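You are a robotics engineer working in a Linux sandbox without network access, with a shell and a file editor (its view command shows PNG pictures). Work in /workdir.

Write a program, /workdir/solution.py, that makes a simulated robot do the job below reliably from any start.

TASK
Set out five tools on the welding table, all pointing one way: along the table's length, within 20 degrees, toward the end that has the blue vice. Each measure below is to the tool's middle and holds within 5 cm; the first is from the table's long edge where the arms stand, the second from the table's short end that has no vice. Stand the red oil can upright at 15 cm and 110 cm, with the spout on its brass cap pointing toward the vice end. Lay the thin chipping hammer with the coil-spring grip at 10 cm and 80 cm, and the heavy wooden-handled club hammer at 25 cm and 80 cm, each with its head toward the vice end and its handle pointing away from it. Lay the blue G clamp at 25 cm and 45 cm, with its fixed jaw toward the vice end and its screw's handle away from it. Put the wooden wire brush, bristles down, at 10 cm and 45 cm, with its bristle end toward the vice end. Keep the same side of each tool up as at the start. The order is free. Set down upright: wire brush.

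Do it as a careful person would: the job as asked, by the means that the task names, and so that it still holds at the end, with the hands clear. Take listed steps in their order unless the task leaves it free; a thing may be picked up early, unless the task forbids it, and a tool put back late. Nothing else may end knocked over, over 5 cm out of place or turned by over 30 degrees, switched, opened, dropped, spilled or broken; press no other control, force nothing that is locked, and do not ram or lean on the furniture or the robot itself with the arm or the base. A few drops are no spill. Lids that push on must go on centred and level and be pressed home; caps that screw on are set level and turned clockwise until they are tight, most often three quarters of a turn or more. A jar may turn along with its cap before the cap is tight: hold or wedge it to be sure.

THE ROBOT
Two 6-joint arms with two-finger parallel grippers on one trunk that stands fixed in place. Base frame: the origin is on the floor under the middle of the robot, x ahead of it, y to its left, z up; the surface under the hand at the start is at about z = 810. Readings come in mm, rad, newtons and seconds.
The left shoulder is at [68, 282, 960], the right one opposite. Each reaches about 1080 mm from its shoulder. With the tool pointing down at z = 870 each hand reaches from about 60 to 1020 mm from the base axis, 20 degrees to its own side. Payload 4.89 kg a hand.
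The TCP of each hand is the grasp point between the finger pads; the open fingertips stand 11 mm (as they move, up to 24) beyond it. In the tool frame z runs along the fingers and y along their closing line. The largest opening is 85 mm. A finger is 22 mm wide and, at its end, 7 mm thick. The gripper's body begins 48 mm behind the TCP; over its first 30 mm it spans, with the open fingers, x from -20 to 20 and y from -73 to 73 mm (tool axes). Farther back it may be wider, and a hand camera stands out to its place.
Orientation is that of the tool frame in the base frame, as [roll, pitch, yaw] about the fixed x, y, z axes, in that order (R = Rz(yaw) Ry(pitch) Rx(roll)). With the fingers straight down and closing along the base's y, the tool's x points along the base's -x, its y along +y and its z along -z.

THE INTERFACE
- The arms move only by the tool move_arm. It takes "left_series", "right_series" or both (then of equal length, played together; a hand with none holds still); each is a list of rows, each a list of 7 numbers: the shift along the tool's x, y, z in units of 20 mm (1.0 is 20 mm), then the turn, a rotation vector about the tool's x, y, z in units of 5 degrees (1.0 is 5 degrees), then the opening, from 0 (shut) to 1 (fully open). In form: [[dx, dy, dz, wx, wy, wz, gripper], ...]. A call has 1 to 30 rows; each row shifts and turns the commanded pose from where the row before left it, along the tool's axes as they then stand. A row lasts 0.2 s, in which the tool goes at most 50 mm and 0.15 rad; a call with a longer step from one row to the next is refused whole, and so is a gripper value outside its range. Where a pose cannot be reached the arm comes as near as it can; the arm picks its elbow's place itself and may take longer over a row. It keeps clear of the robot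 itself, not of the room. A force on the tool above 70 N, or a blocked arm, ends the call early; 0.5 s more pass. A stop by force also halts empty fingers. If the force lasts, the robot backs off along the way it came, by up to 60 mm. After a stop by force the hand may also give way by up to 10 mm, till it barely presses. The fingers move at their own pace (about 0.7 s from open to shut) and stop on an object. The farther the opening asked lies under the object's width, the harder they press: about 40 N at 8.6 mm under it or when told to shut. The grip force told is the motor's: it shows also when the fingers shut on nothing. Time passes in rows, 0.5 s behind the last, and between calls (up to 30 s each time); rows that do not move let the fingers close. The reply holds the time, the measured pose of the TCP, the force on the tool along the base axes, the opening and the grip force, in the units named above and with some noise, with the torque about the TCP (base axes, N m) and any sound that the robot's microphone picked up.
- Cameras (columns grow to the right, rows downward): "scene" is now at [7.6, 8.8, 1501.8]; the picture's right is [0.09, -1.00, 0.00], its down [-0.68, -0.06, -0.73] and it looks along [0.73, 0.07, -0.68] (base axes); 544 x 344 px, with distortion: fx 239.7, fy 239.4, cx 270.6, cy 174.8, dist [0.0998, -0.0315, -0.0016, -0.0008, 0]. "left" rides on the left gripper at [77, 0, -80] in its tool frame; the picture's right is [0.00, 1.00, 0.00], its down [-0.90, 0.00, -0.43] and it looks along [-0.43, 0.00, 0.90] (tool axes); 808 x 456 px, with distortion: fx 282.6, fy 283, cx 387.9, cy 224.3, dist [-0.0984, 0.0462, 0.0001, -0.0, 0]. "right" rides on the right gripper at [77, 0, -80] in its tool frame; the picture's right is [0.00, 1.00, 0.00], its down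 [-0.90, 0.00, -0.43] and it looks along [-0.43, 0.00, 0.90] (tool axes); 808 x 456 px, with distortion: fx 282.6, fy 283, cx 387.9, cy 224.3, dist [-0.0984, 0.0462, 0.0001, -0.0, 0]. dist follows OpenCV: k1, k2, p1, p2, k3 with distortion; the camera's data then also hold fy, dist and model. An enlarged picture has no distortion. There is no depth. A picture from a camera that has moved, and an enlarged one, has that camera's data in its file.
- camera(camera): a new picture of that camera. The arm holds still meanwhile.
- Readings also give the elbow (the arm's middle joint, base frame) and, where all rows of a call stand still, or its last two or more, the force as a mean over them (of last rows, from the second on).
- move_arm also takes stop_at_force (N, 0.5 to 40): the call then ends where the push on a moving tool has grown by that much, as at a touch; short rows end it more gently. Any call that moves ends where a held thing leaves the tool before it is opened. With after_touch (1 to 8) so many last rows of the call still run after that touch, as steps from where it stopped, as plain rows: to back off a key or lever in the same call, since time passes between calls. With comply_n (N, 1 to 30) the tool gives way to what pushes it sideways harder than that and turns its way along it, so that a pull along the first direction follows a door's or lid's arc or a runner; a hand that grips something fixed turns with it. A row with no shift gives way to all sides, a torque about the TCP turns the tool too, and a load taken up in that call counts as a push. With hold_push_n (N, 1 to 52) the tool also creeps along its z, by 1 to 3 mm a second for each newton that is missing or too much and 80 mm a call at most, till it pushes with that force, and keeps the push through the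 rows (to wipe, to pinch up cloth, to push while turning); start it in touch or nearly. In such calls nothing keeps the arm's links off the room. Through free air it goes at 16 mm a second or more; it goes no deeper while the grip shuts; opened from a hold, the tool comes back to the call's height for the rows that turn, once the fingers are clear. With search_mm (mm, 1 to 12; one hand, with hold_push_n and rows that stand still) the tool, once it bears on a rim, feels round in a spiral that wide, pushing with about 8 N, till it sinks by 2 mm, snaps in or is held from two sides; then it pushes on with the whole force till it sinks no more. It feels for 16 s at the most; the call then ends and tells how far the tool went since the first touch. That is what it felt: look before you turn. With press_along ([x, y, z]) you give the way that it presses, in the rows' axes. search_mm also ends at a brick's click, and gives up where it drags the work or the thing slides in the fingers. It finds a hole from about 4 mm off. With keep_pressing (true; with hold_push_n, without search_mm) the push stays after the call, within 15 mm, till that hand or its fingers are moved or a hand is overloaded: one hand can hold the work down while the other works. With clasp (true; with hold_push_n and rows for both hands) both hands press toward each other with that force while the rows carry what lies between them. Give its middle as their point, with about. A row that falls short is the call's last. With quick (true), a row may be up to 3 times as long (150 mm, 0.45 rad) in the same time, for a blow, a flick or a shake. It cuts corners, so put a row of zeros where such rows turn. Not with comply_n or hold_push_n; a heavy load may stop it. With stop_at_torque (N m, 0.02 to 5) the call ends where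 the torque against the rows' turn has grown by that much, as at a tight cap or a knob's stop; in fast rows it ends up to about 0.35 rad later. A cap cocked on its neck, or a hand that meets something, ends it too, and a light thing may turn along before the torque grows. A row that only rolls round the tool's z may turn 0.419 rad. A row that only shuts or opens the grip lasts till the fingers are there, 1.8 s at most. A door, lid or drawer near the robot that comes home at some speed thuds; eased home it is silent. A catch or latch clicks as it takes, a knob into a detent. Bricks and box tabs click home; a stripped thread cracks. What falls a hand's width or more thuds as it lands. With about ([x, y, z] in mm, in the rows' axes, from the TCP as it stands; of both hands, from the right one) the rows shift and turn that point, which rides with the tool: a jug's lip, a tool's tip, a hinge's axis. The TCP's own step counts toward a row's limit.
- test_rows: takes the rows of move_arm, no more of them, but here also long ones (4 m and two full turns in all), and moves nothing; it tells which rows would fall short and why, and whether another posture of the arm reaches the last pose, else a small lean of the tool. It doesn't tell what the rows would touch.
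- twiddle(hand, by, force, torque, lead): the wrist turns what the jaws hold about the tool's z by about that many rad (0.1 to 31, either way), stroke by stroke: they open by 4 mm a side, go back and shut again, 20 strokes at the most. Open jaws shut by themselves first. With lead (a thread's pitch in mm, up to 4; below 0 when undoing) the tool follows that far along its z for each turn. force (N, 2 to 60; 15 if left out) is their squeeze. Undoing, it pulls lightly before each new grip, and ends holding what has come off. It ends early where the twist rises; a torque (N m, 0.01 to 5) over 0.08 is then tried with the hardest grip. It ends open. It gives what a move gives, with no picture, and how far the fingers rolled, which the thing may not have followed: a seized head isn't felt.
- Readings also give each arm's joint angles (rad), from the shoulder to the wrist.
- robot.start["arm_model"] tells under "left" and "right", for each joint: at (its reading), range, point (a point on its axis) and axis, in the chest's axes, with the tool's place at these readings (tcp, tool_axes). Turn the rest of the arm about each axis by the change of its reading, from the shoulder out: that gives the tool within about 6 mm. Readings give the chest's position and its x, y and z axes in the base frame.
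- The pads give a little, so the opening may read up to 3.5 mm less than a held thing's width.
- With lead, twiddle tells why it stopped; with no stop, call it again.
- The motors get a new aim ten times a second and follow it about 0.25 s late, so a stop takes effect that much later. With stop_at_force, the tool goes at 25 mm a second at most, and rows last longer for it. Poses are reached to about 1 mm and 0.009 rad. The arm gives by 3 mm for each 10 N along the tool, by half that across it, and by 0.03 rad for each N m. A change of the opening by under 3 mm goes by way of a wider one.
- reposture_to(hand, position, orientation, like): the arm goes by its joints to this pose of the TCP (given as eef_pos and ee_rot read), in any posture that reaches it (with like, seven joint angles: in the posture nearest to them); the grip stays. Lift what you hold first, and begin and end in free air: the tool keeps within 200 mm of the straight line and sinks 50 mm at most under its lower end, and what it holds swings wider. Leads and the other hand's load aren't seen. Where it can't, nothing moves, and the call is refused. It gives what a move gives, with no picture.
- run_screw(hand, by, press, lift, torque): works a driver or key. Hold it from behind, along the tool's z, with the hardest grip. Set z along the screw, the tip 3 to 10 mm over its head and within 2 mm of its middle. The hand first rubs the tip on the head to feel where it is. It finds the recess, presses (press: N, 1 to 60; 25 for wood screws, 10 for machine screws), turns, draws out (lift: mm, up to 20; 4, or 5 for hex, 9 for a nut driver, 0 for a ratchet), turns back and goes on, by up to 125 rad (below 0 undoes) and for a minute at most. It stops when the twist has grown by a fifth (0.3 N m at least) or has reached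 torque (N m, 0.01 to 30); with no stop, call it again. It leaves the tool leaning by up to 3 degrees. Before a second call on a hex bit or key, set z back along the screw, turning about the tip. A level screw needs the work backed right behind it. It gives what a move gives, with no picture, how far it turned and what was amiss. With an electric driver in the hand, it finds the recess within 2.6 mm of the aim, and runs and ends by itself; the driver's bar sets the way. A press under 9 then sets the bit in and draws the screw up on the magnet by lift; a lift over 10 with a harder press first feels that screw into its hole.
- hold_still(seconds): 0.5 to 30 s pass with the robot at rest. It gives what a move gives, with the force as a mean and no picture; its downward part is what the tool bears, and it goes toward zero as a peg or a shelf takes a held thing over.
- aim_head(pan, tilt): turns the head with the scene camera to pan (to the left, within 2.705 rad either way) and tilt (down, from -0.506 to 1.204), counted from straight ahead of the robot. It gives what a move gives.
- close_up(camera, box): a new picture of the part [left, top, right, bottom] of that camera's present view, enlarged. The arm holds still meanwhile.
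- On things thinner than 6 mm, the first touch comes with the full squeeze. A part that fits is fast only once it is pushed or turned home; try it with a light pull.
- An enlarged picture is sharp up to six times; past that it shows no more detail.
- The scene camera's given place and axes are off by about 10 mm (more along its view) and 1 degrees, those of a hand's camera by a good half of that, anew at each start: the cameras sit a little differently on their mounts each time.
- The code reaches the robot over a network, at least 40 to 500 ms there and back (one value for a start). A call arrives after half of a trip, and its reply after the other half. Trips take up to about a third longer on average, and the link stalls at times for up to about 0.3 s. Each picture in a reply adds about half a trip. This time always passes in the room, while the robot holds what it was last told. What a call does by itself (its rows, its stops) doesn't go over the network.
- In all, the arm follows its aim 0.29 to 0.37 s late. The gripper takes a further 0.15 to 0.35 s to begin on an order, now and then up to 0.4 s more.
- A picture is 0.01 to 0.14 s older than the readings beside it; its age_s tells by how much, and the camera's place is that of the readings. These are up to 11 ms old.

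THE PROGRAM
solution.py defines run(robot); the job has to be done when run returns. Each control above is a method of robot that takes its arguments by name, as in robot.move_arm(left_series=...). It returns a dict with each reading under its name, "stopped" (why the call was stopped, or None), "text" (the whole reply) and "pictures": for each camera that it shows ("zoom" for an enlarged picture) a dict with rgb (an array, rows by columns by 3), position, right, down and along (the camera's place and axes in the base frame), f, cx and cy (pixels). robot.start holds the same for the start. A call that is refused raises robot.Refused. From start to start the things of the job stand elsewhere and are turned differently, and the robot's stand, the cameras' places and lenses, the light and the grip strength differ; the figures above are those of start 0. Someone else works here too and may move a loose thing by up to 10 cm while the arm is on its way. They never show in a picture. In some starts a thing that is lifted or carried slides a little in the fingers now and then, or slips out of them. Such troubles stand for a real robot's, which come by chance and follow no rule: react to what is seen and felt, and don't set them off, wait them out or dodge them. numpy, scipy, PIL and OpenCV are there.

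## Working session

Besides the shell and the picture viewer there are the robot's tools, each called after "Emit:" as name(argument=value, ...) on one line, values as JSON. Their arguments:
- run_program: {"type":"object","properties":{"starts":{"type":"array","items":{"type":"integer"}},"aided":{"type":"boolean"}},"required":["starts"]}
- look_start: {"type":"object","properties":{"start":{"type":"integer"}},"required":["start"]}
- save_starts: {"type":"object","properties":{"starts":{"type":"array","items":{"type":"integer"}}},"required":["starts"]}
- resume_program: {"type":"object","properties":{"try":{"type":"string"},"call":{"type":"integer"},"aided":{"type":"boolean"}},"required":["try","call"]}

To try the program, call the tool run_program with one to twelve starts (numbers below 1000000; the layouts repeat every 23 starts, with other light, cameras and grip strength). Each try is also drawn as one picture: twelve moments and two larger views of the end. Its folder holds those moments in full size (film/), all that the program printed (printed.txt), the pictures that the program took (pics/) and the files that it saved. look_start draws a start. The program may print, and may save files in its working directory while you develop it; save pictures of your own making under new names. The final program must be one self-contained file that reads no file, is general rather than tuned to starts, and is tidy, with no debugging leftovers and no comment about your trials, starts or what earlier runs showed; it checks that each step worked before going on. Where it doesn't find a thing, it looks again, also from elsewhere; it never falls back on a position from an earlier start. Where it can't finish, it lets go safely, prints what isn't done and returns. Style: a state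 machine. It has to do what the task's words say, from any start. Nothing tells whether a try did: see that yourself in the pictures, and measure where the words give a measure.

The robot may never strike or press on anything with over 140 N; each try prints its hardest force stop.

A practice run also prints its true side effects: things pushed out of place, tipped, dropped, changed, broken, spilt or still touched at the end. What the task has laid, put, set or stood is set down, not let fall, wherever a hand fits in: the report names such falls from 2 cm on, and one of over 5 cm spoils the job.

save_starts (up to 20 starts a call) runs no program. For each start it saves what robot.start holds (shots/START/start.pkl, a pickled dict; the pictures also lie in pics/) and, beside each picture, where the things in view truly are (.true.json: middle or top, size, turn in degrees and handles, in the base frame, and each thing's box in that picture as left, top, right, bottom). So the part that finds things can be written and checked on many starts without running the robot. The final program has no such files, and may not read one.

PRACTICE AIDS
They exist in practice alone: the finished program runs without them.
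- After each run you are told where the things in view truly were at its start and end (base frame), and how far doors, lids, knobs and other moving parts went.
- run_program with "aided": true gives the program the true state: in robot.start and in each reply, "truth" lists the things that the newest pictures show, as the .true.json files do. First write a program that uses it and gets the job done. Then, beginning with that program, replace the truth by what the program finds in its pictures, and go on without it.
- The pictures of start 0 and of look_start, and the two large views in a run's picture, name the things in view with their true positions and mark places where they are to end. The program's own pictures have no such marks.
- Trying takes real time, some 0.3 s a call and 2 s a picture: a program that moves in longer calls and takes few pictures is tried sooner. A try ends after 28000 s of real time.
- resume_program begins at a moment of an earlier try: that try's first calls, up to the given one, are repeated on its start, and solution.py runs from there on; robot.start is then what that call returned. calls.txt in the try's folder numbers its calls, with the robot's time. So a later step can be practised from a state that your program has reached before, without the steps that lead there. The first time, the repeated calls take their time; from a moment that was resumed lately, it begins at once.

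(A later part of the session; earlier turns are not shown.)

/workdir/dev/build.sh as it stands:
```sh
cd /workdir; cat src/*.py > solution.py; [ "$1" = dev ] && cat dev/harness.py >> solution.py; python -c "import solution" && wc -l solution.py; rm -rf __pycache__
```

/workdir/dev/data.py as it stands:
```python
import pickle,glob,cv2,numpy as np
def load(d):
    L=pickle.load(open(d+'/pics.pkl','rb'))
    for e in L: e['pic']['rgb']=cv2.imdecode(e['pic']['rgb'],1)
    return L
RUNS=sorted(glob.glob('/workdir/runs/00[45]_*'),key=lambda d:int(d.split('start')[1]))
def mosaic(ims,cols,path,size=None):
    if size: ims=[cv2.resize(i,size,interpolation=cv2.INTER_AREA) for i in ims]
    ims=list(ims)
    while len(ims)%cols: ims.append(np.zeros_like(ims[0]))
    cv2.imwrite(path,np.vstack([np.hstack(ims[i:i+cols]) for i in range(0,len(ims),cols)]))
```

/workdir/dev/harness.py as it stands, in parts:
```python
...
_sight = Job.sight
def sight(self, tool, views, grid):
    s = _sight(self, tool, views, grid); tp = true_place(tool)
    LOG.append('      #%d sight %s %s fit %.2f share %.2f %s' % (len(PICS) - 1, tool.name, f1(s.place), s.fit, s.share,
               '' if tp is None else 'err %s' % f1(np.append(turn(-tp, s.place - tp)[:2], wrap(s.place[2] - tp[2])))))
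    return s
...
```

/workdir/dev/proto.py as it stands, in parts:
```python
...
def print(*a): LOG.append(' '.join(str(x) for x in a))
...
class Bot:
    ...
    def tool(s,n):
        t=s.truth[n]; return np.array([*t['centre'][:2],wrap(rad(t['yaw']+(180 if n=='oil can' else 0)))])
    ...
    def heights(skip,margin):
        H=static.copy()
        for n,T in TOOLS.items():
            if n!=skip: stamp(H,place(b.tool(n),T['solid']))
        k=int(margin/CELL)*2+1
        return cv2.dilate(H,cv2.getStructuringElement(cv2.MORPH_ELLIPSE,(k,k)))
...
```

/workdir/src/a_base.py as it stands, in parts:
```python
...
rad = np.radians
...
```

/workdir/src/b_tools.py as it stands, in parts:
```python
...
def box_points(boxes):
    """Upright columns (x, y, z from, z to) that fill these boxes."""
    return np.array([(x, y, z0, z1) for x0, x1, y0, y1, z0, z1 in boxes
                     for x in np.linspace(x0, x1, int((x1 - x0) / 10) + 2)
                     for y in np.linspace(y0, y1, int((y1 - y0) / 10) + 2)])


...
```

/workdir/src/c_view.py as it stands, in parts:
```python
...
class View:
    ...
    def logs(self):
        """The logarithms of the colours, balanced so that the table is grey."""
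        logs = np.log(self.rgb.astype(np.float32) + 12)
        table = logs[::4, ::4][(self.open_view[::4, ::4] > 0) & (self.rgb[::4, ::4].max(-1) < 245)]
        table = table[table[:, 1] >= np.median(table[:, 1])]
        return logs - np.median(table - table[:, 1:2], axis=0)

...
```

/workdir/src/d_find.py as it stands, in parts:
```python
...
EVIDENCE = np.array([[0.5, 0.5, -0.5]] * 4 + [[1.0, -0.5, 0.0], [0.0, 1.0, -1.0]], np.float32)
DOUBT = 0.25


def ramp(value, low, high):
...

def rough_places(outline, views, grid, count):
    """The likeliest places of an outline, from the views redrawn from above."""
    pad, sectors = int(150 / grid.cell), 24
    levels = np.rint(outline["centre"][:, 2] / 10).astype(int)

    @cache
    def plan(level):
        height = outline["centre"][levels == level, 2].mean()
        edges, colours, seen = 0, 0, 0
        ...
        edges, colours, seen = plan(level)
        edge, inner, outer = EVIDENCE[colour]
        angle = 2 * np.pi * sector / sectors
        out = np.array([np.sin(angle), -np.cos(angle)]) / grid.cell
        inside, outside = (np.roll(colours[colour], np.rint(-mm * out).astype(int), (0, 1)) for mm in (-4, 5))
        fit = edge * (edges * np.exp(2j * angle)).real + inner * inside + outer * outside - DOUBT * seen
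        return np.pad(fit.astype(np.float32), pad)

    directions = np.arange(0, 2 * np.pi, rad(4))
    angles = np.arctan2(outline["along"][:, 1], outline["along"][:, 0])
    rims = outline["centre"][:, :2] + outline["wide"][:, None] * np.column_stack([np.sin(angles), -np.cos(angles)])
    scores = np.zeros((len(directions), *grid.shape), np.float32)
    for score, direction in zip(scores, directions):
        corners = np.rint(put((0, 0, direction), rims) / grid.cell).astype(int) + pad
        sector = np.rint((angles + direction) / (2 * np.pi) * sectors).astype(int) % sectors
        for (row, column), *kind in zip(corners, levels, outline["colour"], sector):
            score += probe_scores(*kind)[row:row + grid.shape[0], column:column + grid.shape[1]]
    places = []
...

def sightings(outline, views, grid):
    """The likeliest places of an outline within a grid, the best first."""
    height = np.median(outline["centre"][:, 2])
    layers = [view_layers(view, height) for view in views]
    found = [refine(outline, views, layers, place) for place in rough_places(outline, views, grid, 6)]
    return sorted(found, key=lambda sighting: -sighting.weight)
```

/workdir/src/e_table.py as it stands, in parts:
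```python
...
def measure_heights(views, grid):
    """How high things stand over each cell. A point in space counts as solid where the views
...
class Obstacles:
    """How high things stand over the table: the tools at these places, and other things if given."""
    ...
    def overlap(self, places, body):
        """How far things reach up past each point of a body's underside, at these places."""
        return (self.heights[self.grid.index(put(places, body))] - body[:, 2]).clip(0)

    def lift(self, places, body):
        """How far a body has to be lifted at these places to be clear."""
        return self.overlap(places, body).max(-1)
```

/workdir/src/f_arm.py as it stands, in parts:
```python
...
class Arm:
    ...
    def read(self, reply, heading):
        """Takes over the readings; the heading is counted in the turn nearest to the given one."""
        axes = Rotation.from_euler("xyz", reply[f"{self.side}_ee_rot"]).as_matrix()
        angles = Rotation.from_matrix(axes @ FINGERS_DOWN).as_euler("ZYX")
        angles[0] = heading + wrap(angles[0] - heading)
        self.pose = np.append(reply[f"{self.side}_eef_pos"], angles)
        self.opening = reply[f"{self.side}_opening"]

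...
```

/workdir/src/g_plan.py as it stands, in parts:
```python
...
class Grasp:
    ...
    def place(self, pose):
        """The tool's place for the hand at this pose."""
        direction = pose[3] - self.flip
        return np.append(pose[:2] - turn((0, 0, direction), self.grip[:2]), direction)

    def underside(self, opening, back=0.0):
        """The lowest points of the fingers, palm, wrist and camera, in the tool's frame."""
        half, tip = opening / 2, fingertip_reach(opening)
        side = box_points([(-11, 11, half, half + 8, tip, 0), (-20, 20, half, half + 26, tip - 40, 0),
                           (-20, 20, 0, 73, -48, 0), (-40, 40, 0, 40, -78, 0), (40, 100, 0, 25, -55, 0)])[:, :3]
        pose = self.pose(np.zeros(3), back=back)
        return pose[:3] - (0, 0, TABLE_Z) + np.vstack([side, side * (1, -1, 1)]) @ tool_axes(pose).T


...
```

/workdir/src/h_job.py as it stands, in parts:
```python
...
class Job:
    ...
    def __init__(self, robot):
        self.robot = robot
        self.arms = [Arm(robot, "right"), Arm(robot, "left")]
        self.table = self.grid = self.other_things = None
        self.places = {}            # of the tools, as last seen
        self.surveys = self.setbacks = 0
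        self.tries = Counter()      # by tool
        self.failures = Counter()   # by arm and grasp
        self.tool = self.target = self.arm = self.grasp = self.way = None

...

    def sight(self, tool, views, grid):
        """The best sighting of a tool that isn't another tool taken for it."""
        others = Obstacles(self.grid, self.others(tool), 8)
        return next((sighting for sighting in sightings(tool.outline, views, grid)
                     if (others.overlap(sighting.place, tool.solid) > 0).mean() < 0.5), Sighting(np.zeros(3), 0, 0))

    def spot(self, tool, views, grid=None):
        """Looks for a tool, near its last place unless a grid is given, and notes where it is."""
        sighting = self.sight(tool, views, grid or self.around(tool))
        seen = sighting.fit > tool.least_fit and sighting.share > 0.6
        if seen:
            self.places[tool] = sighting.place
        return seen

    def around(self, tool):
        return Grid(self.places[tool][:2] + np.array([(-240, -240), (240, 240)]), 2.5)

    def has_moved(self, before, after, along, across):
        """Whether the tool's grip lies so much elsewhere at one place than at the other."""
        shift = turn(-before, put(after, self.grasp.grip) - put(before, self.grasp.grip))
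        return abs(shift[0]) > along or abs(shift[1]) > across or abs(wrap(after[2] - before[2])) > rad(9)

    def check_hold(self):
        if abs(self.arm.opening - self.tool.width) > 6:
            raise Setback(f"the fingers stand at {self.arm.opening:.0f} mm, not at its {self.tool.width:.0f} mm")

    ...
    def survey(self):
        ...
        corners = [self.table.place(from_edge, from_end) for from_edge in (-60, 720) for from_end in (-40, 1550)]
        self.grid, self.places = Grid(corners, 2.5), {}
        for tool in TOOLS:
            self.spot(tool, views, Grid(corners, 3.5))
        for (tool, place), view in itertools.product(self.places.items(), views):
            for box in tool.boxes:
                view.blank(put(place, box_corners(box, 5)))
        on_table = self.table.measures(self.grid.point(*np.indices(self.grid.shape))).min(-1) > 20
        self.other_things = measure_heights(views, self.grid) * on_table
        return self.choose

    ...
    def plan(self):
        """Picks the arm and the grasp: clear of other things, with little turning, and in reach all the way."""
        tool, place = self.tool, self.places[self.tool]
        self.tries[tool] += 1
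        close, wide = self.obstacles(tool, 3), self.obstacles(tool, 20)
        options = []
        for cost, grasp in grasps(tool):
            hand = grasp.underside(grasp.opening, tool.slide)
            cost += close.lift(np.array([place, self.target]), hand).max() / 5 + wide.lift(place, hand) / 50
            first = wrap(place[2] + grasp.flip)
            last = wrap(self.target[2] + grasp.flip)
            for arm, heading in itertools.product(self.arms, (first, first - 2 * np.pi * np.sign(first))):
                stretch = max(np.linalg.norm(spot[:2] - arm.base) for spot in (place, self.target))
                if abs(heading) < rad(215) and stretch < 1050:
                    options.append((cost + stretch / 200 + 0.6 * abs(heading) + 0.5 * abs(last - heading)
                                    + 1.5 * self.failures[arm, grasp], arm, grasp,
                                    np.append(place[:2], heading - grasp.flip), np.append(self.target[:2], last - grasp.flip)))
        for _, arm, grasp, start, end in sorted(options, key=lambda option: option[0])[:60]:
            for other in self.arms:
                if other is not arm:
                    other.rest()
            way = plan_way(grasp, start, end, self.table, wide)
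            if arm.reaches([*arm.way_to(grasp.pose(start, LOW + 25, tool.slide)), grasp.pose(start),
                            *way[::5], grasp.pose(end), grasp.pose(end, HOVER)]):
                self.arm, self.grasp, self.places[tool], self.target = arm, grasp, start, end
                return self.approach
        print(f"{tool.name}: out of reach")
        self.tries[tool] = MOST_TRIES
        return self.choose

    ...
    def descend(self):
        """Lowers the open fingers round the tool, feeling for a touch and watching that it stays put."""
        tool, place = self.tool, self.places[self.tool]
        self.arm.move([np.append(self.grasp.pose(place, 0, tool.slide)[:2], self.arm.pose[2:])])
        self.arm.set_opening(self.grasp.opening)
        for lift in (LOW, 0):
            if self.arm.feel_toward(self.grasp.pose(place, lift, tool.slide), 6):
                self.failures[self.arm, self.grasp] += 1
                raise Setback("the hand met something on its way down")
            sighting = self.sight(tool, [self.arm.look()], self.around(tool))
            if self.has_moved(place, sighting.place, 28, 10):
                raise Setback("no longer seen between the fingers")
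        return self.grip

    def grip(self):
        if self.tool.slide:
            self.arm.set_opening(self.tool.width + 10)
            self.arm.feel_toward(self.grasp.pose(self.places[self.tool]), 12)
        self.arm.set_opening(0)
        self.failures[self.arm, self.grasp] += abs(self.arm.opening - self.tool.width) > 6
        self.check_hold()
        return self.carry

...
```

Emit:
run_program(starts=[9,7], aided=true)

```text
start 9: the program ran to its end; ended at 479 s after 249 calls; force stops 0; side effects: none; picture: runs/006_start9/film.png
truly, at the start (base frame, mm): oil can middle [544.0, -356.0, 903.0], turned -178.0 degrees; welding table top [730.0, -250.0, 810.0], turned -90.0 degrees; chipping hammer middle [592.0, -164.0, 822.0], turned -166.0 degrees; club hammer middle [568.0, 46.0, 830.0], turned 170.0 degrees; g clamp middle [693.0, 498.0, 823.0], turned -9.0 degrees; wire brush middle [853.0, 253.0, 830.0], turned 85.0 degrees; stem beam clamp lever middle [760.0, -263.0, 918.0], turned to 0.0 degrees (shut 0.0, open 60.0); stem beam clamp arm middle [760.0, -325.0, 869.0], turned to 0.0 degrees (shut -2.0, open 82.0); spare gas nozzle middle [820.0, 20.0, 836.0], turned -90.0 degrees; clamped stem beam middle [799.0, -340.0, 830.0], turned 0.0 degrees; square end beam middle [920.0, 184.0, 830.0], turned -90.0 degrees; square end beam clamp arm middle [935.0, 110.0, 869.0], turned to 0.0 degrees (shut -2.0, open 82.0); cotton rag middle [480.0, 530.0, 813.0]; spattered gas nozzle middle [652.0, -512.0, 827.0], turned -120.0 degrees
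truly, at the end (base frame, mm): oil can middle [482.0, -428.0, 903.0], turned 90.0 degrees; welding table top [730.0, -250.0, 810.0], turned -90.0 degrees; chipping hammer middle [432.0, -131.0, 822.0], turned -90.0 degrees; club hammer middle [582.0, -134.0, 830.0], turned -90.0 degrees; g clamp middle [580.0, 225.0, 823.0], turned -90.0 degrees; wire brush middle [432.0, 220.0, 830.0], turned -90.0 degrees; square offcut middle [450.0, -700.0, 830.0], turned -90.0 degrees; cotton rag middle [480.0, 530.0, 813.0]; square offcut middle [450.0, -800.0, 830.0], turned -90.0 degrees; spattered gas nozzle middle [652.0, -512.0, 827.0], turned -120.0 degrees; test plate middle [640.0, -750.0, 812.0], turned -86.0 degrees; torch trigger middle [711.0, -657.0, 827.0], slid to -0.0 (shut 0.0, open 5.0)
truly, parts that move: stem beam clamp lever turns from 0 (shut) to 60 (open) degrees: 0 at the start, 0 to 0 on the way, 0 at the end; stem beam clamp arm turns from -2 (shut) to 82 (open) degrees: 0 at the start, 0 to 0 on the way, 0 at the end; square end beam clamp arm turns from -2 (shut) to 82 (open) degrees: 0 at the start, 0 to 0 on the way, 0 at the end; torch trigger slides from 0 (shut) to 5 (open) mm: -0 at the start, -0 to -0 on the way, -0 at the end; square end beam clamp lever turns from 0 (shut) to 60 (open) degrees: 0 at the start, 0 to 0 on the way, 0 at the end; head beam clamp lever turns from 0 (shut) to 60 (open) degrees: 0 at the start, 0 to 0 on the way, 0 at the end; head beam clamp arm turns from -2 (shut) to 82 (open) degrees: 0 at the start, 0 to 0 on the way, 0 at the end; earth clamp magnet switch turns from 0 (shut) to 90 (open) degrees: 0 at the start, 0 to 0 on the way, 0 at the end
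wire brush: stopped in row 6 (left hand): the held thing left the tool; the commanded pose is now the measured one
wire brush: the hand met something on its way down
wire brush: the hand met something on its way down
wire brush: the hand met something on its way down
wire brush: stopped in row 14 (left hand): the held thing left the tool; the commanded pose is now the measured one
G clamp: the fingers stand at 0 mm, not at its 22 mm
All five tools are set out.

start 7: the program ran to its end; ended at 415 s after 226 calls; force stops 0; side effects: none; picture: runs/006_start7/film.png
truly, at the start (base frame, mm): oil can middle [616.0, -357.0, 903.0], turned -165.0 degrees; welding table top [780.0, -250.0, 810.0], turned -90.0 degrees; chipping hammer middle [604.0, -158.0, 822.0], turned 19.0 degrees; club hammer middle [597.0, 106.0, 830.0], turned -45.0 degrees; g clamp middle [549.0, 384.0, 823.0], turned -180.0 degrees; wire brush middle [841.0, 312.0, 830.0], turned -60.0 degrees; stem beam clamp lever middle [810.0, -263.0, 918.0], turned to 0.0 degrees (shut 0.0, open 60.0); stem beam clamp arm middle [810.0, -325.0, 869.0], turned to 0.0 degrees (shut -2.0, open 82.0); clamped stem beam middle [849.0, -340.0, 830.0], turned 0.0 degrees; cotton rag middle [530.0, 530.0, 813.0]
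truly, at the end (base frame, mm): oil can middle [530.0, -429.0, 903.0], turned 90.0 degrees; welding table top [780.0, -250.0, 810.0], turned -90.0 degrees; chipping hammer middle [480.0, -136.0, 822.0], turned -90.0 degrees; club hammer middle [632.0, -136.0, 830.0], turned -91.0 degrees; g clamp middle [632.0, 217.0, 823.0], turned -90.0 degrees; wire brush middle [481.0, 217.0, 830.0], turned -90.0 degrees; square offcut middle [500.0, -700.0, 830.0], turned -90.0 degrees; cotton rag middle [530.0, 530.0, 813.0]; square offcut middle [500.0, -800.0, 830.0], turned -90.0 degrees; spattered gas nozzle middle [702.0, -512.0, 827.0], turned -120.0 degrees
truly, parts that move: stem beam clamp lever turns from 0 (shut) to 60 (open) degrees: 0 at the start, 0 to 0 on the way, 0 at the end; stem beam clamp arm turns from -2 (shut) to 82 (open) degrees: 0 at the start, 0 to 0 on the way, 0 at the end; head beam clamp arm turns from -2 (shut) to 82 (open) degrees: 0 at the start, 0 to 0 on the way, 0 at the end; head beam clamp lever turns from 0 (shut) to 60 (open) degrees: 0 at the start, 0 to 0 on the way, 0 at the end; square end beam clamp arm turns from -2 (shut) to 82 (open) degrees: 0 at the start, 0 to 0 on the way, 0 at the end; square end beam clamp lever turns from 0 (shut) to 60 (open) degrees: 0 at the start, 0 to 0 on the way, 0 at the end; earth clamp magnet switch turns from 0 (shut) to 90 (open) degrees: 0 at the start, 0 to 0 on the way, 0 at the end; torch trigger slides from 0 (shut) to 5 (open) mm: -0 at the start, -0 to -0 on the way, -0 at the end
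oil can: no longer seen between the fingers
oil can: no longer seen between the fingers
oil can: no longer seen between the fingers
oil can: no longer seen between the fingers
oil can: no longer seen between the fingers
All five tools are set out.
```

```bash
cd /workdir && wc -l src/*.py | tail -9; cut -c1-190 runs/006_start9/log.txt; echo; head -50 runs/006_start7/log.txt | cut -c1-170
```

```text
   66 src/a_base.py
  110 src/b_tools.py
  135 src/c_view.py
  127 src/d_find.py
  116 src/e_table.py
  100 src/f_arm.py
   64 src/g_plan.py
  295 src/h_job.py
 1013 total
      #15 sight oil can [543, -356, 2] fit 0.69 share 1.00 err [-1, 0, 0]
      #15 sight chipping hammer [592, -164, -167] fit 0.65 share 1.00 err [0, 0, -1]
      #15 sight wire brush [853, 251, 85] fit 0.84 share 1.00 err [-2, 0, 0]
      #15 sight club hammer [569, 46, 170] fit 0.77 share 1.00 err [-1, 0, 0]
      #15 sight G clamp [696, 498, -11] fit 0.76 share 1.00 err [2, 0, -2]
  59.4 survey corner [332. 669.] (137s)
  59.4 plan oil can right flip 0 shift 0 open 75 lean 0.00 0.00 from [543, -356, 2] to [482, -431, -90] (25s)
      #16 sight oil can [546, -356, 2] fit 0.74 share 1.00 err [2, 0, 0]
  92.7 approach oil can  (7s)
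      #17 sight oil can [550, -354, 3] fit 0.53 share 1.00 err [6, 1, 1]
      #18 sight oil can [551, -357, 1] fit 0.53 share 0.64 err [7, -1, -1]
 103.8 descend oil can pose [518, -357, 929, 2, -18, 0] open 75.1 grip 0 F [0.0, -0.2, -0.4] tilt 0 (18s)
 107.8 grip oil can pose [518, -357, 929, 2, -18, 0] open 40.0 grip 20 F [0.1, 0.0, 0.0] tilt 0 (4s)
      lifts [22, 22, 22, 22, 22, 22, 22, 22, 22, 22, 22, 22, 22, 22, 22, 22] bend [514, -393, -44]
 119.6 carry oil can pose [482, -402, 950, -90, -18, 0] open 40.0 grip 20 F [-0.1, 0.1, -3.8] tilt 0 (20s)
 127.1 set_down oil can pose [480, -401, 1027, -90, -18, 0] open 85.1 grip 0 F [0.0, 0.8, -0.5] tilt 0 (10s)
      #19 sight oil can [483, -431, -90] fit 0.74 share 1.00 err [3, 1, 0]
 127.1 inspect oil can  (3s)
 127.1 plan chipping hammer right flip 3 shift 0 open 45 lean 0.00 0.00 from [592, -164, -167] to [432, -131, -90] (2s)
      #20 sight chipping hammer [591, -163, -167] fit 0.74 share 0.95 err [0, -1, -1]
 134.0 approach chipping hammer  (8s)
      #21 sight chipping hammer [591, -163, -167] fit 0.72 share 0.80 err [1, -1, -1]
      #22 sight chipping hammer [596, -163, -167] fit 0.56 share 0.67 err [-4, 0, -1]
 145.3 descend chipping hammer pose [579, -163, 837, 13, 0, 0] open 45.2 grip 0 F [0.3, -0.6, 0.6] tilt 1 (16s)
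 148.0 grip chipping hammer pose [579, -163, 837, 13, 0, 0] open 9.9 grip 20 F [-0.3, -0.2, 0.6] tilt 1 (3s)
      lifts [22, 22, 22, 22, 22, 22, 22, 22, 22, 22, 22, 22, 22, 22, 22, 22] bend [432, -147, -128]
 159.9 carry chipping hammer pose [430, -142, 859, 90, 0, 0] open 9.9 grip 20 F [0.5, 0.4, -3.7] tilt 1 (19s)
 167.4 set_down chipping hammer pose [430, -142, 936, 90, 0, 0] open 85.1 grip 0 F [0.4, -0.2, 0.1] tilt 1 (9s)
      #23 sight chipping hammer [431, -129, -91] fit 0.78 share 1.00 err [-2, -1, -1]
 167.4 inspect chipping hammer  (3s)
 167.4 plan club hammer right flip 3 shift 0 open 56 lean 0.00 0.00 from [569, 46, -190] to [582, -131, -90] (2s)
      #24 sight club hammer [568, 46, 169] fit 0.78 share 1.00 err [0, 0, -1]
 173.8 approach club hammer  (8s)
      #25 sight club hammer [567, 47, 169] fit 0.72 share 0.95 err [1, -1, -1]
      #26 sight club hammer [566, 47, 169] fit 0.61 share 0.73 err [2, 0, -1]
 184.8 descend club hammer pose [504, 60, 838, -11, 0, 0] open 56.3 grip 0 F [0.4, 0.6, 0.4] tilt 0 (16s)
 191.2 grip club hammer pose [487, 61, 836, -11, 0, 0] open 26.1 grip 20 F [1.0, -2.8, 0.8] tilt 0 (8s)
      lifts [22, 22, 22, 22, 22, 22, 22, 22, 22, 29, 29, 29, 22, 22, 22, 22] bend [642, 98, -191]
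 206.3 carry club hammer pose [582, -213, 859, 90, 0, 0] open 26.1 grip 20 F [0.9, -0.6, -11.1] tilt 5 (30s)
 214.9 set_down club hammer pose [582, -208, 938, 90, 0, 0] open 85.3 grip 0 F [-0.5, 0.3, -0.7] tilt 0 (13s)
      #27 sight club hammer [580, -136, -91] fit 0.73 share 1.00 err [2, -2, -1]
 214.9 inspect club hammer  (3s)
 220.2 plan wire brush left flip 0 shift 0 open 55 lean 0.00 0.00 from [853, 251, 85] to [432, 219, -90] (6s)
      #28 sight wire brush [853, 250, 85] fit 0.93 share 0.78 err [-3, -1, 0]
 225.0 approach wire brush  (7s)
      #29 sight wire brush [853, 249, 85] fit 0.93 share 0.72 err [-4, 0, 0]
      #30 sight wire brush [853, 247, 85] fit 0.90 share 0.69 err [-6, 0, 0]
 235.6 descend wire brush pose [857, 285, 854, 84, 0, 0] open 55.1 grip 0 F [-0.4, 0.0, -0.4] tilt 0 (14s)
 238.1 grip wire brush pose [857, 285, 854, 84, 0, 0] open 30.2 grip 20 F [0.0, 0.0, 0.0] tilt 0 (2s)
      lifts [92, 92, 92, 92, 31, 31, 31, 22, 22, 22, 22, 22, 22, 22, 22, 22] bend [782, 235, 85]
  !! stopped in row 6 (left hand): the held thing left the tool; the commanded pose is now the measured one
 240.3 carry wire brush pose [856, 285, 942, 84, 0, 0] open 0.0 grip 16 F [0.7, 0.6, -0.1] tilt 0 (4s)
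 245.4 recover wire brush pose [856, 285, 954, 84, 0, 0] open 84.8 grip 0 F [-0.3, 0.4, -0.2] tilt 0 (5s)
      #31 sight wire brush [856, 253, 80] fit 0.94 share 1.00 err [0, -1, 0]
 247.5 relocate wire brush  (4s)
 247.5 plan wire brush left flip 0 shift 0 open 55 lean 0.00 0.00 from [856, 253, 80] to [432, 219, -90] (1s)
      #32 sight wire brush [855, 251, 80] fit 0.95 share 0.78 err [-2, 0, 0]
 251.3 approach wire brush  (5s)
      #33 sight wire brush [855, 249, 80] fit 0.94 share 0.72 err [-4, 0, 0]
  !! the hand met something on its way down
 261.7 descend wire brush pose [862, 286, 864, 80, 0, 0] open 55.1 grip 0 F [-0.6, 0.2, 1.2] tilt 0 (12s)
 265.4 recover wire brush pose [860, 287, 955, 80, 0, 0] open 84.7 grip 0 F [-1.0, 0.1, -0.9] tilt 0 (4s)
      #34 sight wire brush [856, 252, 80] fit 0.94 share 1.00 err [-1, -1, 0]
 267.6 relocate wire brush  (5s)
 267.6 plan wire brush left flip 3 shift 0 open 55 lean 0.00 0.00 from [856, 252, -280] to [432, 219, -90] (1s)
      #35 sight wire brush [857, 253, 79] fit 0.93 share 1.00 err [0, -2, -1]
 275.3 approach wire brush  (9s)
      #36 sight wire brush [857, 252, 80] fit 0.92 share 1.00 err [-1, -2, 0]
  !! the hand met something on its way down
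 286.0 descend wire brush pose [863, 287, 864, -100, 0, 1] open 54.8 grip 0 F [-1.1, -0.1, 1.1] tilt 0 (13s)
 289.7 recover wire brush pose [864, 288, 953, -100, 0, 0] open 85.0 grip 0 F [-0.3, 0.7, 0.4] tilt 0 (4s)
      #37 sight wire brush [855, 252, 80] fit 0.93 share 1.00 err [-1, 0, 0]
 291.8 relocate wire brush  (4s)
 291.8 plan wire brush left flip 0 shift -15 open 55 lean 0.00 0.00 from [855, 252, 80] to [432, 219, -90] (1s)
      #38 sight wire brush [855, 248, 79] fit 0.95 share 0.81 err [-5, 0, -1]
 299.6 approach wire brush  (10s)
      #39 sight wire brush [855, 249, 80] fit 0.93 share 0.78 err [-4, -1, 0]
  !! the hand met something on its way down
 310.1 descend wire brush pose [858, 268, 859, 80, 0, 0] open 54.8 grip 0 F [-1.0, 0.1, -0.8] tilt 0 (13s)
 313.9 recover wire brush pose [859, 269, 954, 80, 0, 0] open 84.6 grip 0 F [0.3, 0.5, 0.9] tilt 0 (5s)
      #40 sight wire brush [856, 253, 80] fit 0.94 share 1.00 err [1, -1, 0]
 315.9 relocate wire brush  (5s)
 315.9 plan wire brush left flip 0 shift 0 open 42 lean 0.00 0.00 from [856, 253, 80] to [432, 219, -90] (2s)
      #41 sight wire brush [855, 251, 80] fit 0.95 share 0.75 err [-2, -1, 0]
 319.5 approach wire brush  (5s)
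      #42 sight wire brush [855, 250, 80] fit 0.94 share 0.72 err [-3, 0, 0]
      #43 sight wire brush [854, 249, 80] fit 0.85 share 0.69 err [-4, 0, 0]
 330.3 descend wire brush pose [861, 285, 855, 80, 0, 0] open 41.6 grip 0 F [-0.7, 0.4, 0.1] tilt 0 (16s)
 332.7 grip wire brush pose [861, 285, 855, 80, 0, 0] open 29.9 grip 20 F [-0.4, 0.3, 0.2] tilt 0 (3s)
      lifts [92, 92, 92, 92, 67, 31, 31, 22, 22, 22, 22, 22, 22, 22, 22, 22] bend [782, 235, 80]
  !! stopped in row 14 (left hand): the held thing left the tool; the commanded pose is now the measured one
 346.2 carry wire brush pose [554, 199, 874, -44, 0, 0] open 0.0 grip 15 F [1.2, -0.5, -0.1] tilt 0 (21s)
 351.7 recover wire brush pose [556, 199, 955, -44, 0, 0] open 85.1 grip 0 F [0.4, -0.3, 0.8] tilt 0 (6s)
      #44 sight wire brush [586, 220, -16] fit 0.92 share 1.00 err [2, 0, 0]
 353.8 relocate wire brush  (5s)
 353.8 plan wire brush left flip 0 shift 0 open 42 lean 0.00 0.00 from [586, 220, -16] to [432, 219, -90] (1s)
      #45 sight wire brush [584, 221, -16] fit 0.87 share 0.78 err [-1, 0, 0]
 357.7 approach wire brush  (5s)
      #46 sight wire brush [582, 223, -17] fit 0.88 share 0.72 err [-4, 1, -1]
      #47 sight wire brush [581, 223, -17] fit 0.87 share 0.69 err [-4, 1, -1]
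 368.5 descend wire brush pose [618, 211, 855, -16, 0, 0] open 42.5 grip 0 F [-1.1, -0.8, 0.3] tilt 0 (21s)
 370.8 grip wire brush pose [618, 211, 855, -16, 0, 0] open 29.9 grip 20 F [0.3, 0.2, -0.5] tilt 0 (3s)
      lifts [22, 22, 22, 22, 22, 22, 22, 22, 22, 22, 22, 22, 22, 22, 22, 22] bend [508, 220, -53]
 382.6 carry wire brush pose [432, 184, 876, -90, 0, 0] open 29.9 grip 20 F [0.3, 0.2, -1.4] tilt 1 (22s)
 389.9 set_down wire brush pose [434, 183, 952, -90, 0, 0] open 85.3 grip 0 F [0.1, 0.1, 0.7] tilt 0 (10s)
      #48 sight wire brush [433, 223, -90] fit 0.93 share 0.77 err [-3, 1, 0]
 389.9 inspect wire brush  (2s)
 389.9 plan g clamp left flip 0 shift 0 open 50 lean 0.00 0.00 from [696, 498, -11] to [582, 219, -90] (1s)
      #49 sight G clamp [695, 497, -9] fit 0.77 share 1.00 err [2, -1, 0]
 395.6 approach g clamp  (8s)
      #50 sight G clamp [695, 498, -9] fit 0.76 share 0.95 err [2, 0, 0]
      #51 sight G clamp [697, 498, -8] fit 0.77 share 0.76 err [4, 1, 1]
 406.8 descend g clamp pose [709, 533, 837, -8, 0, 0] open 50.3 grip 0 F [-0.1, 0.1, 0.3] tilt 0 (16s)
 409.6 grip g clamp pose [709, 533, 837, -8, 0, 0] open 22.1 grip 20 F [0.5, -0.2, 0.9] tilt 0 (3s)
      lifts [22, 22, 22, 22, 22, 22, 22, 22, 22, 22, 22, 22, 22, 22, 22, 22] bend [639, 358, -49]
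  !! the fingers stand at 0 mm, not at its 22 mm
 411.3 carry g clamp pose [709, 534, 860, -8, 0, 0] open 0.3 grip 16 F [0.3, -0.3, 0.2] tilt 0 (3s)
 417.1 recover g clamp pose [708, 532, 937, -8, 0, 0] open 85.2 grip 0 F [-0.5, 0.3, 0.3] tilt 0 (29s)
      #52 sight G clamp [696, 497, -8] fit 0.87 share 1.00 err [2, 2, 0]
 419.2 relocate g clamp  (5s)
 419.2 plan g clamp left flip 0 shift 0 open 50 lean 0.00 0.00 from [696, 497, -8] to [582, 219, -90] (1s)
      #53 sight G clamp [696, 495, -9] fit 0.77 share 1.00 err [3, 0, -1]
 422.8 approach g clamp  (5s)
      #54 sight G clamp [696, 496, -6] fit 0.75 share 0.95 err [3, 0, 2]
      #55 sight G clamp [696, 495, -8] fit 0.75 share 0.78 err [3, 0, 0]
 433.5 descend g clamp pose [711, 531, 837, -9, 0, 0] open 50.3 grip 0 F [0.6, 0.0, 0.3] tilt 0 (15s)
 436.1 grip g clamp pose [711, 531, 837, -9, 0, 0] open 21.9 grip 20 F [-0.3, 0.7, 0.3] tilt 0 (3s)
      lifts [22, 22, 22, 22, 22, 22, 22, 22, 22, 22, 22, 22, 22, 22, 22, 22] bend [639, 357, -49]
 448.4 carry g clamp pose [620, 211, 860, -90, 0, 0] open 21.5 grip 20 F [0.2, 0.4, -4.7] tilt 0 (17s)
 456.2 set_down g clamp pose [621, 212, 938, -90, 0, 0] open 84.9 grip 0 F [-0.2, -0.1, -0.8] tilt 0 (9s)
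      #56 sight G clamp [582, 224, -89] fit 0.82 share 1.00 err [1, 2, 1]
 456.2 inspect g clamp  (2s)
      #60 sight oil can [483, -429, -91] fit 0.69 share 1.00 err [1, 1, -1]
      #60 sight chipping hammer [434, -131, -91] fit 0.70 share 1.00 err [0, 2, -1]
      #60 sight wire brush [433, 220, -90] fit 0.94 share 1.00 err [0, 1, 0]
      #60 sight club hammer [582, -134, -91] fit 0.77 share 1.00 err [0, 0, -1]
      #60 sight G clamp [582, 225, -89] fit 0.77 share 1.00 err [0, 2, 1]
 478.9 review  (32s)

      #15 sight oil can [615, -357, 15] fit 0.63 share 1.00 err [-1, 0, 0]
      #15 sight chipping hammer [604, -160, 19] fit 0.59 share 1.00 err [0, -2, 0]
      #15 sight wire brush [840, 309, -61] fit 0.87 share 1.00 err [2, -2, -1]
      #15 sight club hammer [598, 105, -45] fit 0.75 share 1.00 err [1, 0, 0]
      #15 sight G clamp [550, 382, -179] fit 0.79 share 1.00 err [-1, 2, 1]
  57.2 survey corner [384. 669.] (133s)
  57.2 plan oil can right flip 0 shift 0 open 75 lean 0.00 0.00 from [615, -357, 15] to [529, -432, -90] (24s)
      #16 sight oil can [616, -357, 15] fit 0.67 share 1.00 err [0, 0, 0]
  90.3 approach oil can  (7s)
      #17 sight oil can [623, -354, 15] fit 0.57 share 1.00 err [8, 1, 0]
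      #18 sight oil can [571, -369, -165] fit 0.40 share 0.67 err [-47, 0, 180]
  !! no longer seen between the fingers
 101.5 descend oil can pose [588, -366, 928, 15, -18, 0] open 75.0 grip 0 F [0.9, 0.1, -0.9] tilt 0 (17s)
 106.2 recover oil can pose [586, -367, 1028, 15, -18, 0] open 85.4 grip 0 F [-0.3, -1.1, 0.3] tilt 0 (5s)
      #19 sight oil can [616, -356, 15] fit 0.76 share 1.00 err [0, 1, 0]
 108.0 relocate oil can  (5s)
 108.0 plan oil can right flip 0 shift 0 open 75 lean 0.00 0.00 from [616, -356, 15] to [529, -432, -90] (2s)
      #20 sight oil can [618, -356, 14] fit 0.69 share 1.00 err [2, 1, -1]
 111.7 approach oil can  (6s)
      #21 sight oil can [623, -354, 16] fit 0.57 share 1.00 err [8, 1, 1]
      #22 sight oil can [567, -366, 178] fit 0.36 share 0.67 err [-49, 4, 163]
  !! no longer seen between the fingers
 123.2 descend oil can pose [590, -363, 927, 14, -18, 0] open 75.2 grip 0 F [0.2, 0.1, -0.6] tilt 0 (18s)
 128.1 recover oil can pose [591, -363, 1029, 14, -18, 0] open 84.8 grip 0 F [0.4, -0.3, -0.6] tilt 0 (5s)
      #23 sight oil can [615, -357, 14] fit 0.78 share 1.00 err [-1, 0, -1]
 129.8 relocate oil can  (5s)
 129.8 plan oil can right flip 0 shift 0 open 75 lean 0.00 0.00 from [615, -357, 14] to [529, -432, -90] (2s)
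      #24 sight oil can [618, -356, 15] fit 0.70 share 1.00 err [2, 0, 0]
 133.6 approach oil can  (5s)
      #25 sight oil can [622, -355, 15] fit 0.62 share 1.00 err [7, 1, 0]
      #26 sight oil can [569, -361, 176] fit 0.40 share 0.67 err [-46, 8, 161]
  !! no longer seen between the fingers
 144.8 descend oil can pose [592, -364, 928, 15, -18, 0] open 75.2 grip 0 F [0.6, 0.2, -0.8] tilt 0 (17s)
 149.6 recover oil can pose [590, -364, 1029, 15, -18, 0] open 85.2 grip 0 F [-0.1, -1.0, 0.3] tilt 0 (5s)
      #27 sight oil can [615, -357, 15] fit 0.80 share 1.00 err [-1, 0, 0]
 151.4 relocate oil can  (5s)
 151.4 plan oil can right flip 0 shift 0 open 75 lean 0.00 0.00 from [615, -357, 15] to [529, -432, -90] (1s)
      #28 sight oil can [618, -357, 14] fit 0.67 share 1.00 err [2, 0, -1]
 155.1 approach oil can  (5s)
      #29 sight oil can [617, -356, 15] fit 0.60 share 1.00 err [1, 1, 0]
      #30 sight oil can [570, -362, 175] fit 0.37 share 0.67 err [-46, 8, 160]
  !! no longer seen between the fingers
 166.4 descend oil can pose [589, -365, 928, 14, -18, 0] open 75.1 grip 0 F [0.1, -0.1, -0.3] tilt 0 (17s)
 170.8 recover oil can pose [590, -365, 1027, 14, -18, 0] open 85.1 grip 0 F [0.0, 0.4, 0.2] tilt 0 (4s)
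      #31 sight oil can [615, -356, 14] fit 0.79 share 1.00 err [0, 1, -1]
 172.7 relocate oil can  (5s)
 172.7 plan oil can right flip 0 shift 0 open 75 lean 0.00 0.00 from [615, -356, 14] to [529, -432, -90] (1s)
      #32 sight oil can [618, -356, 15] fit 0.69 share 1.00 err [2, 1, 0]
 176.1 approach oil can  (5s)
      #33 sight oil can [617, -356, 15] fit 0.59 share 1.00 err [1, 1, 0]
```

```bash
cd /workdir && cat > dev/t_h.py <<'E'
import sys; sys.path.insert(0,'/workdir/dev')
from data import *
ims=[]
for d in sys.argv[1:]:
    o,H=pickle.load(open(d+'/heights.pkl','rb')); H=np.pad(H,((0,4),(0,8)))[:313,:637]
    ims.append((cv2.applyColorMap((H*1.27).astype(np.uint8),cv2.COLORMAP_TURBO)*((H>0)[...,None]).astype(np.uint8))[::-1,::-1])
    if len(sys.argv)<4:
        j=int((285-o[1])/2.5); print(o,[(o[0]+2.5*i,H[i,j]) for i in range(225,275,2)])
mosaic(ims,2 if len(ims)<5 else 3,'dev/m0.png',(955,470) if len(ims)<5 else None)
E
python dev/t_h.py runs/006_start9 runs/006_start7 | sed 's/np.float64//g;s/np.float32//g'
```

```text
[ 272. -881.] [((834.5), (0.0)), ((839.5), (0.0)), ((844.5), (0.0)), ((849.5), (0.0)), ((854.5), (0.0)), ((859.5), (0.0)), ((864.5), (0.0)), ((869.5), (0.0)), ((874.5), (0.0)), ((879.5), (0.0)), ((884.5), (0.0)), ((889.5), (35.0)), ((894.5), (35.0)), ((899.5), (35.0)), ((904.5), (42.0)), ((909.5), (42.0)), ((914.5), (35.0)), ((919.5), (0.0)), ((924.5), (0.0)), ((929.5), (0.0)), ((934.5), (0.0)), ((939.5), (0.0)), ((944.5), (0.0)), ((949.5), (0.0)), ((954.5), (0.0))]
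[ 317.15649568 -884.1331962 ] [((879.6564956768941), (0.0)), ((884.6564956768941), (0.0)), ((889.6564956768941), (0.0)), ((894.6564956768941), (0.0)), ((899.6564956768941), (0.0)), ((904.6564956768941), (0.0)), ((909.6564956768941), (0.0)), ((914.6564956768941), (0.0)), ((919.6564956768941), (0.0)), ((924.6564956768941), (0.0)), ((929.6564956768941), (0.0)), ((934.6564956768941), (0.0)), ((939.6564956768941), (0.0)), ((944.6564956768941), (35.0)), ((949.6564956768941), (35.0)), ((954.6564956768941), (35.0)), ((959.6564956768941), (35.0)), ((964.6564956768941), (0.0)), ((969.6564956768941), (0.0)), ((974.6564956768941), (0.0)), ((979.6564956768941), (0.0)), ((984.6564956768941), (0.0)), ((989.6564956768941), (0.0)), ((994.6564956768941), (0.0)), ((999.6564956768941), (0.0))]
```

View /workdir/dev/m0.png

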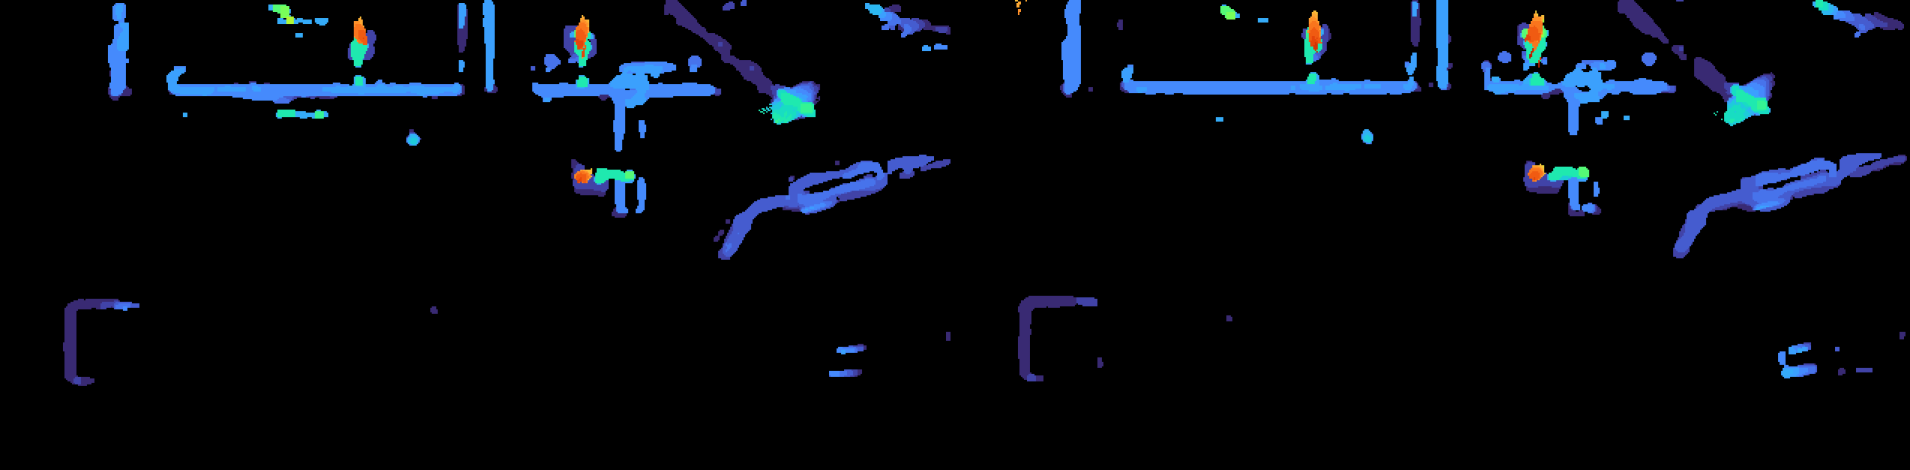

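```bash
cd /workdir && python - <<'E'
def sub(f,*pairs):
    s=open(f).read()
    for a,b in pairs:
        assert s.count(a)==1,(f,a,s.count(a)); s=s.replace(a,b)
    open(f,'w').write(s)
sub('src/d_find.py',
 ("def rough_places(outline, views, grid, count):","def rough_places(outline, views, grid, directions, count=6):"),
 ("    directions = np.arange(0, 2 * np.pi, rad(4))\n",""),
 ("def sightings(outline, views, grid):","def sightings(outline, views, grid, directions):"),
 ("rough_places(outline, views, grid, 6)","rough_places(outline, views, grid, directions)"),
 ("DOUBT = 0.25\n","DOUBT = 0.25\nALL_DIRECTIONS = rad(np.arange(0, 360, 4))\n"))
sub('src/g_plan.py',
 ("""box_points([(-11, 11, half, half + 8, tip, 0), (-20, 20, half, half + 26, tip - 40, 0),
                           (-20, 20, 0, 73, -48, 0), (-40, 40, 0, 40, -78, 0), (40, 100, 0, 25, -55, 0)])[:, :3]""",
  """box_points([(-11, 11, half, half + 8, tip, 0), (-11, 11, half + 8, half + 14, tip - 8, 0),
                           (-20, 20, half, half + 26, tip - 40, 0), (-20, 20, 0, 73, -48, 0),
                           (-40, 40, 0, 40, -78, 0), (40, 100, 0, 25, -55, 0)])[:, :3]"""),
 ("    def underside(",'''    def likeness(self, other):
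        shared = 0.8 * (self.opening == other.opening) + 0.5 * (self.flip == other.flip) + 0.4 * (self.shift == other.shift)
        return shared * (self.tool is other.tool)

    def underside('''))
sub('src/h_job.py',
 ("        self.failures = Counter()   # by arm and grasp\n","        self.failed_grasps = []\n"),
 ("def sight(self, tool, views, grid):","def sight(self, tool, views, grid, directions=ALL_DIRECTIONS):"),
 ("sightings(tool.outline, views, grid)","sightings(tool.outline, views, grid, directions)"),
 ("""        self.other_things = measure_heights(views, self.grid) * on_table
""","""        under_tools = Obstacles(self.grid, self.places.items(), 10).heights
        self.other_things = measure_heights(views, self.grid) * on_table * ((under_tools == 0) | (under_tools > 100))
"""),
 ("""            cost += close.lift(np.array([place, self.target]), hand).max() / 5 + wide.lift(place, hand) / 50
""","""            cost += np.sqrt(close.overlap([place, self.target], hand).sum() / 10) + wide.lift(place, hand) / 50
            cost += sum(grasp.likeness(failed) for failed in self.failed_grasps)
"""),
 ("""0.5 * abs(last - heading)
                                    + 1.5 * self.failures[arm, grasp], arm, grasp,""","""0.5 * abs(last - heading), arm, grasp,"""),
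 ("                self.failures[self.arm, self.grasp] += 1\n","                self.failed_grasps.append(self.grasp)\n"),
 ("""self.around(tool))
            if self.has_moved(place, sighting.place, 28, 10):""","""self.around(tool), place[2] + rad(np.arange(-24, 25, 4)))
            if sighting.fit < tool.least_fit - 0.2 or self.has_moved(place, sighting.place, 28, 10):"""),
 ("""        self.failures[self.arm, self.grasp] += abs(self.arm.opening - self.tool.width) > 6
        self.check_hold()
""","""        if not self.holds():
            self.failed_grasps.append(self.grasp)
        self.check_hold()
"""),
 ("""    def check_hold(self):
        if abs(self.arm.opening - self.tool.width) > 6:
""","""    def holds(self):
        return abs(self.arm.opening - self.tool.width) < 6

    def check_hold(self):
        if not self.holds():
"""))
sub('dev/harness.py',("def sight(self, tool, views, grid):","def sight(self, tool, views, grid, *a):"),("_sight(self, tool, views, grid)","_sight(self, tool, views, grid, *a)"))
E
sh dev/build.sh dev
cat > dev/summ.py <<'E'
import sys,glob,re
for d in sorted(glob.glob('/workdir/runs/%s_*'%sys.argv[1]),key=lambda d:int(d.split('start')[1])):
    L=open(d+'/log.txt').read().split('\n'); lifts=[max(eval(re.search(r'lifts (\[.*?\])',l)[1])) for l in L if 'lifts' in l]
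    fits={}
    for l in L:
        m=re.search(r'sight (\w+).* fit ([\d.]+)',l)
        if m: fits.setdefault(m[1],[]).append(float(m[2]))
    print(d.split('/')[-1],'lifts',lifts,'tilts',[t for t in re.findall(r'carry.*tilt (\d+)','\n'.join(L)) if int(t)>3],'minfit',[min(v) for v in fits.values()],'unreach',sum('unreachable' in l for l in L),'plans',sum(' plan ' in l for l in L))
    for i,l in enumerate(L):
        m=re.search(r'err \[(.*)\]',l)
        if m and (abs(eval(m[1])[0])>10 or abs(eval(m[1])[1])>5 or abs(eval(m[1])[2])>4): print('   ',l.strip())
        if '!!' in l and len(sys.argv)>2: print('   ',l.strip()[:60],'|',L[i+1].strip()[:90])
        if 'Traceback' in l: print('\n'.join(L[i:]))
E
```

```text
1086 solution.py
```

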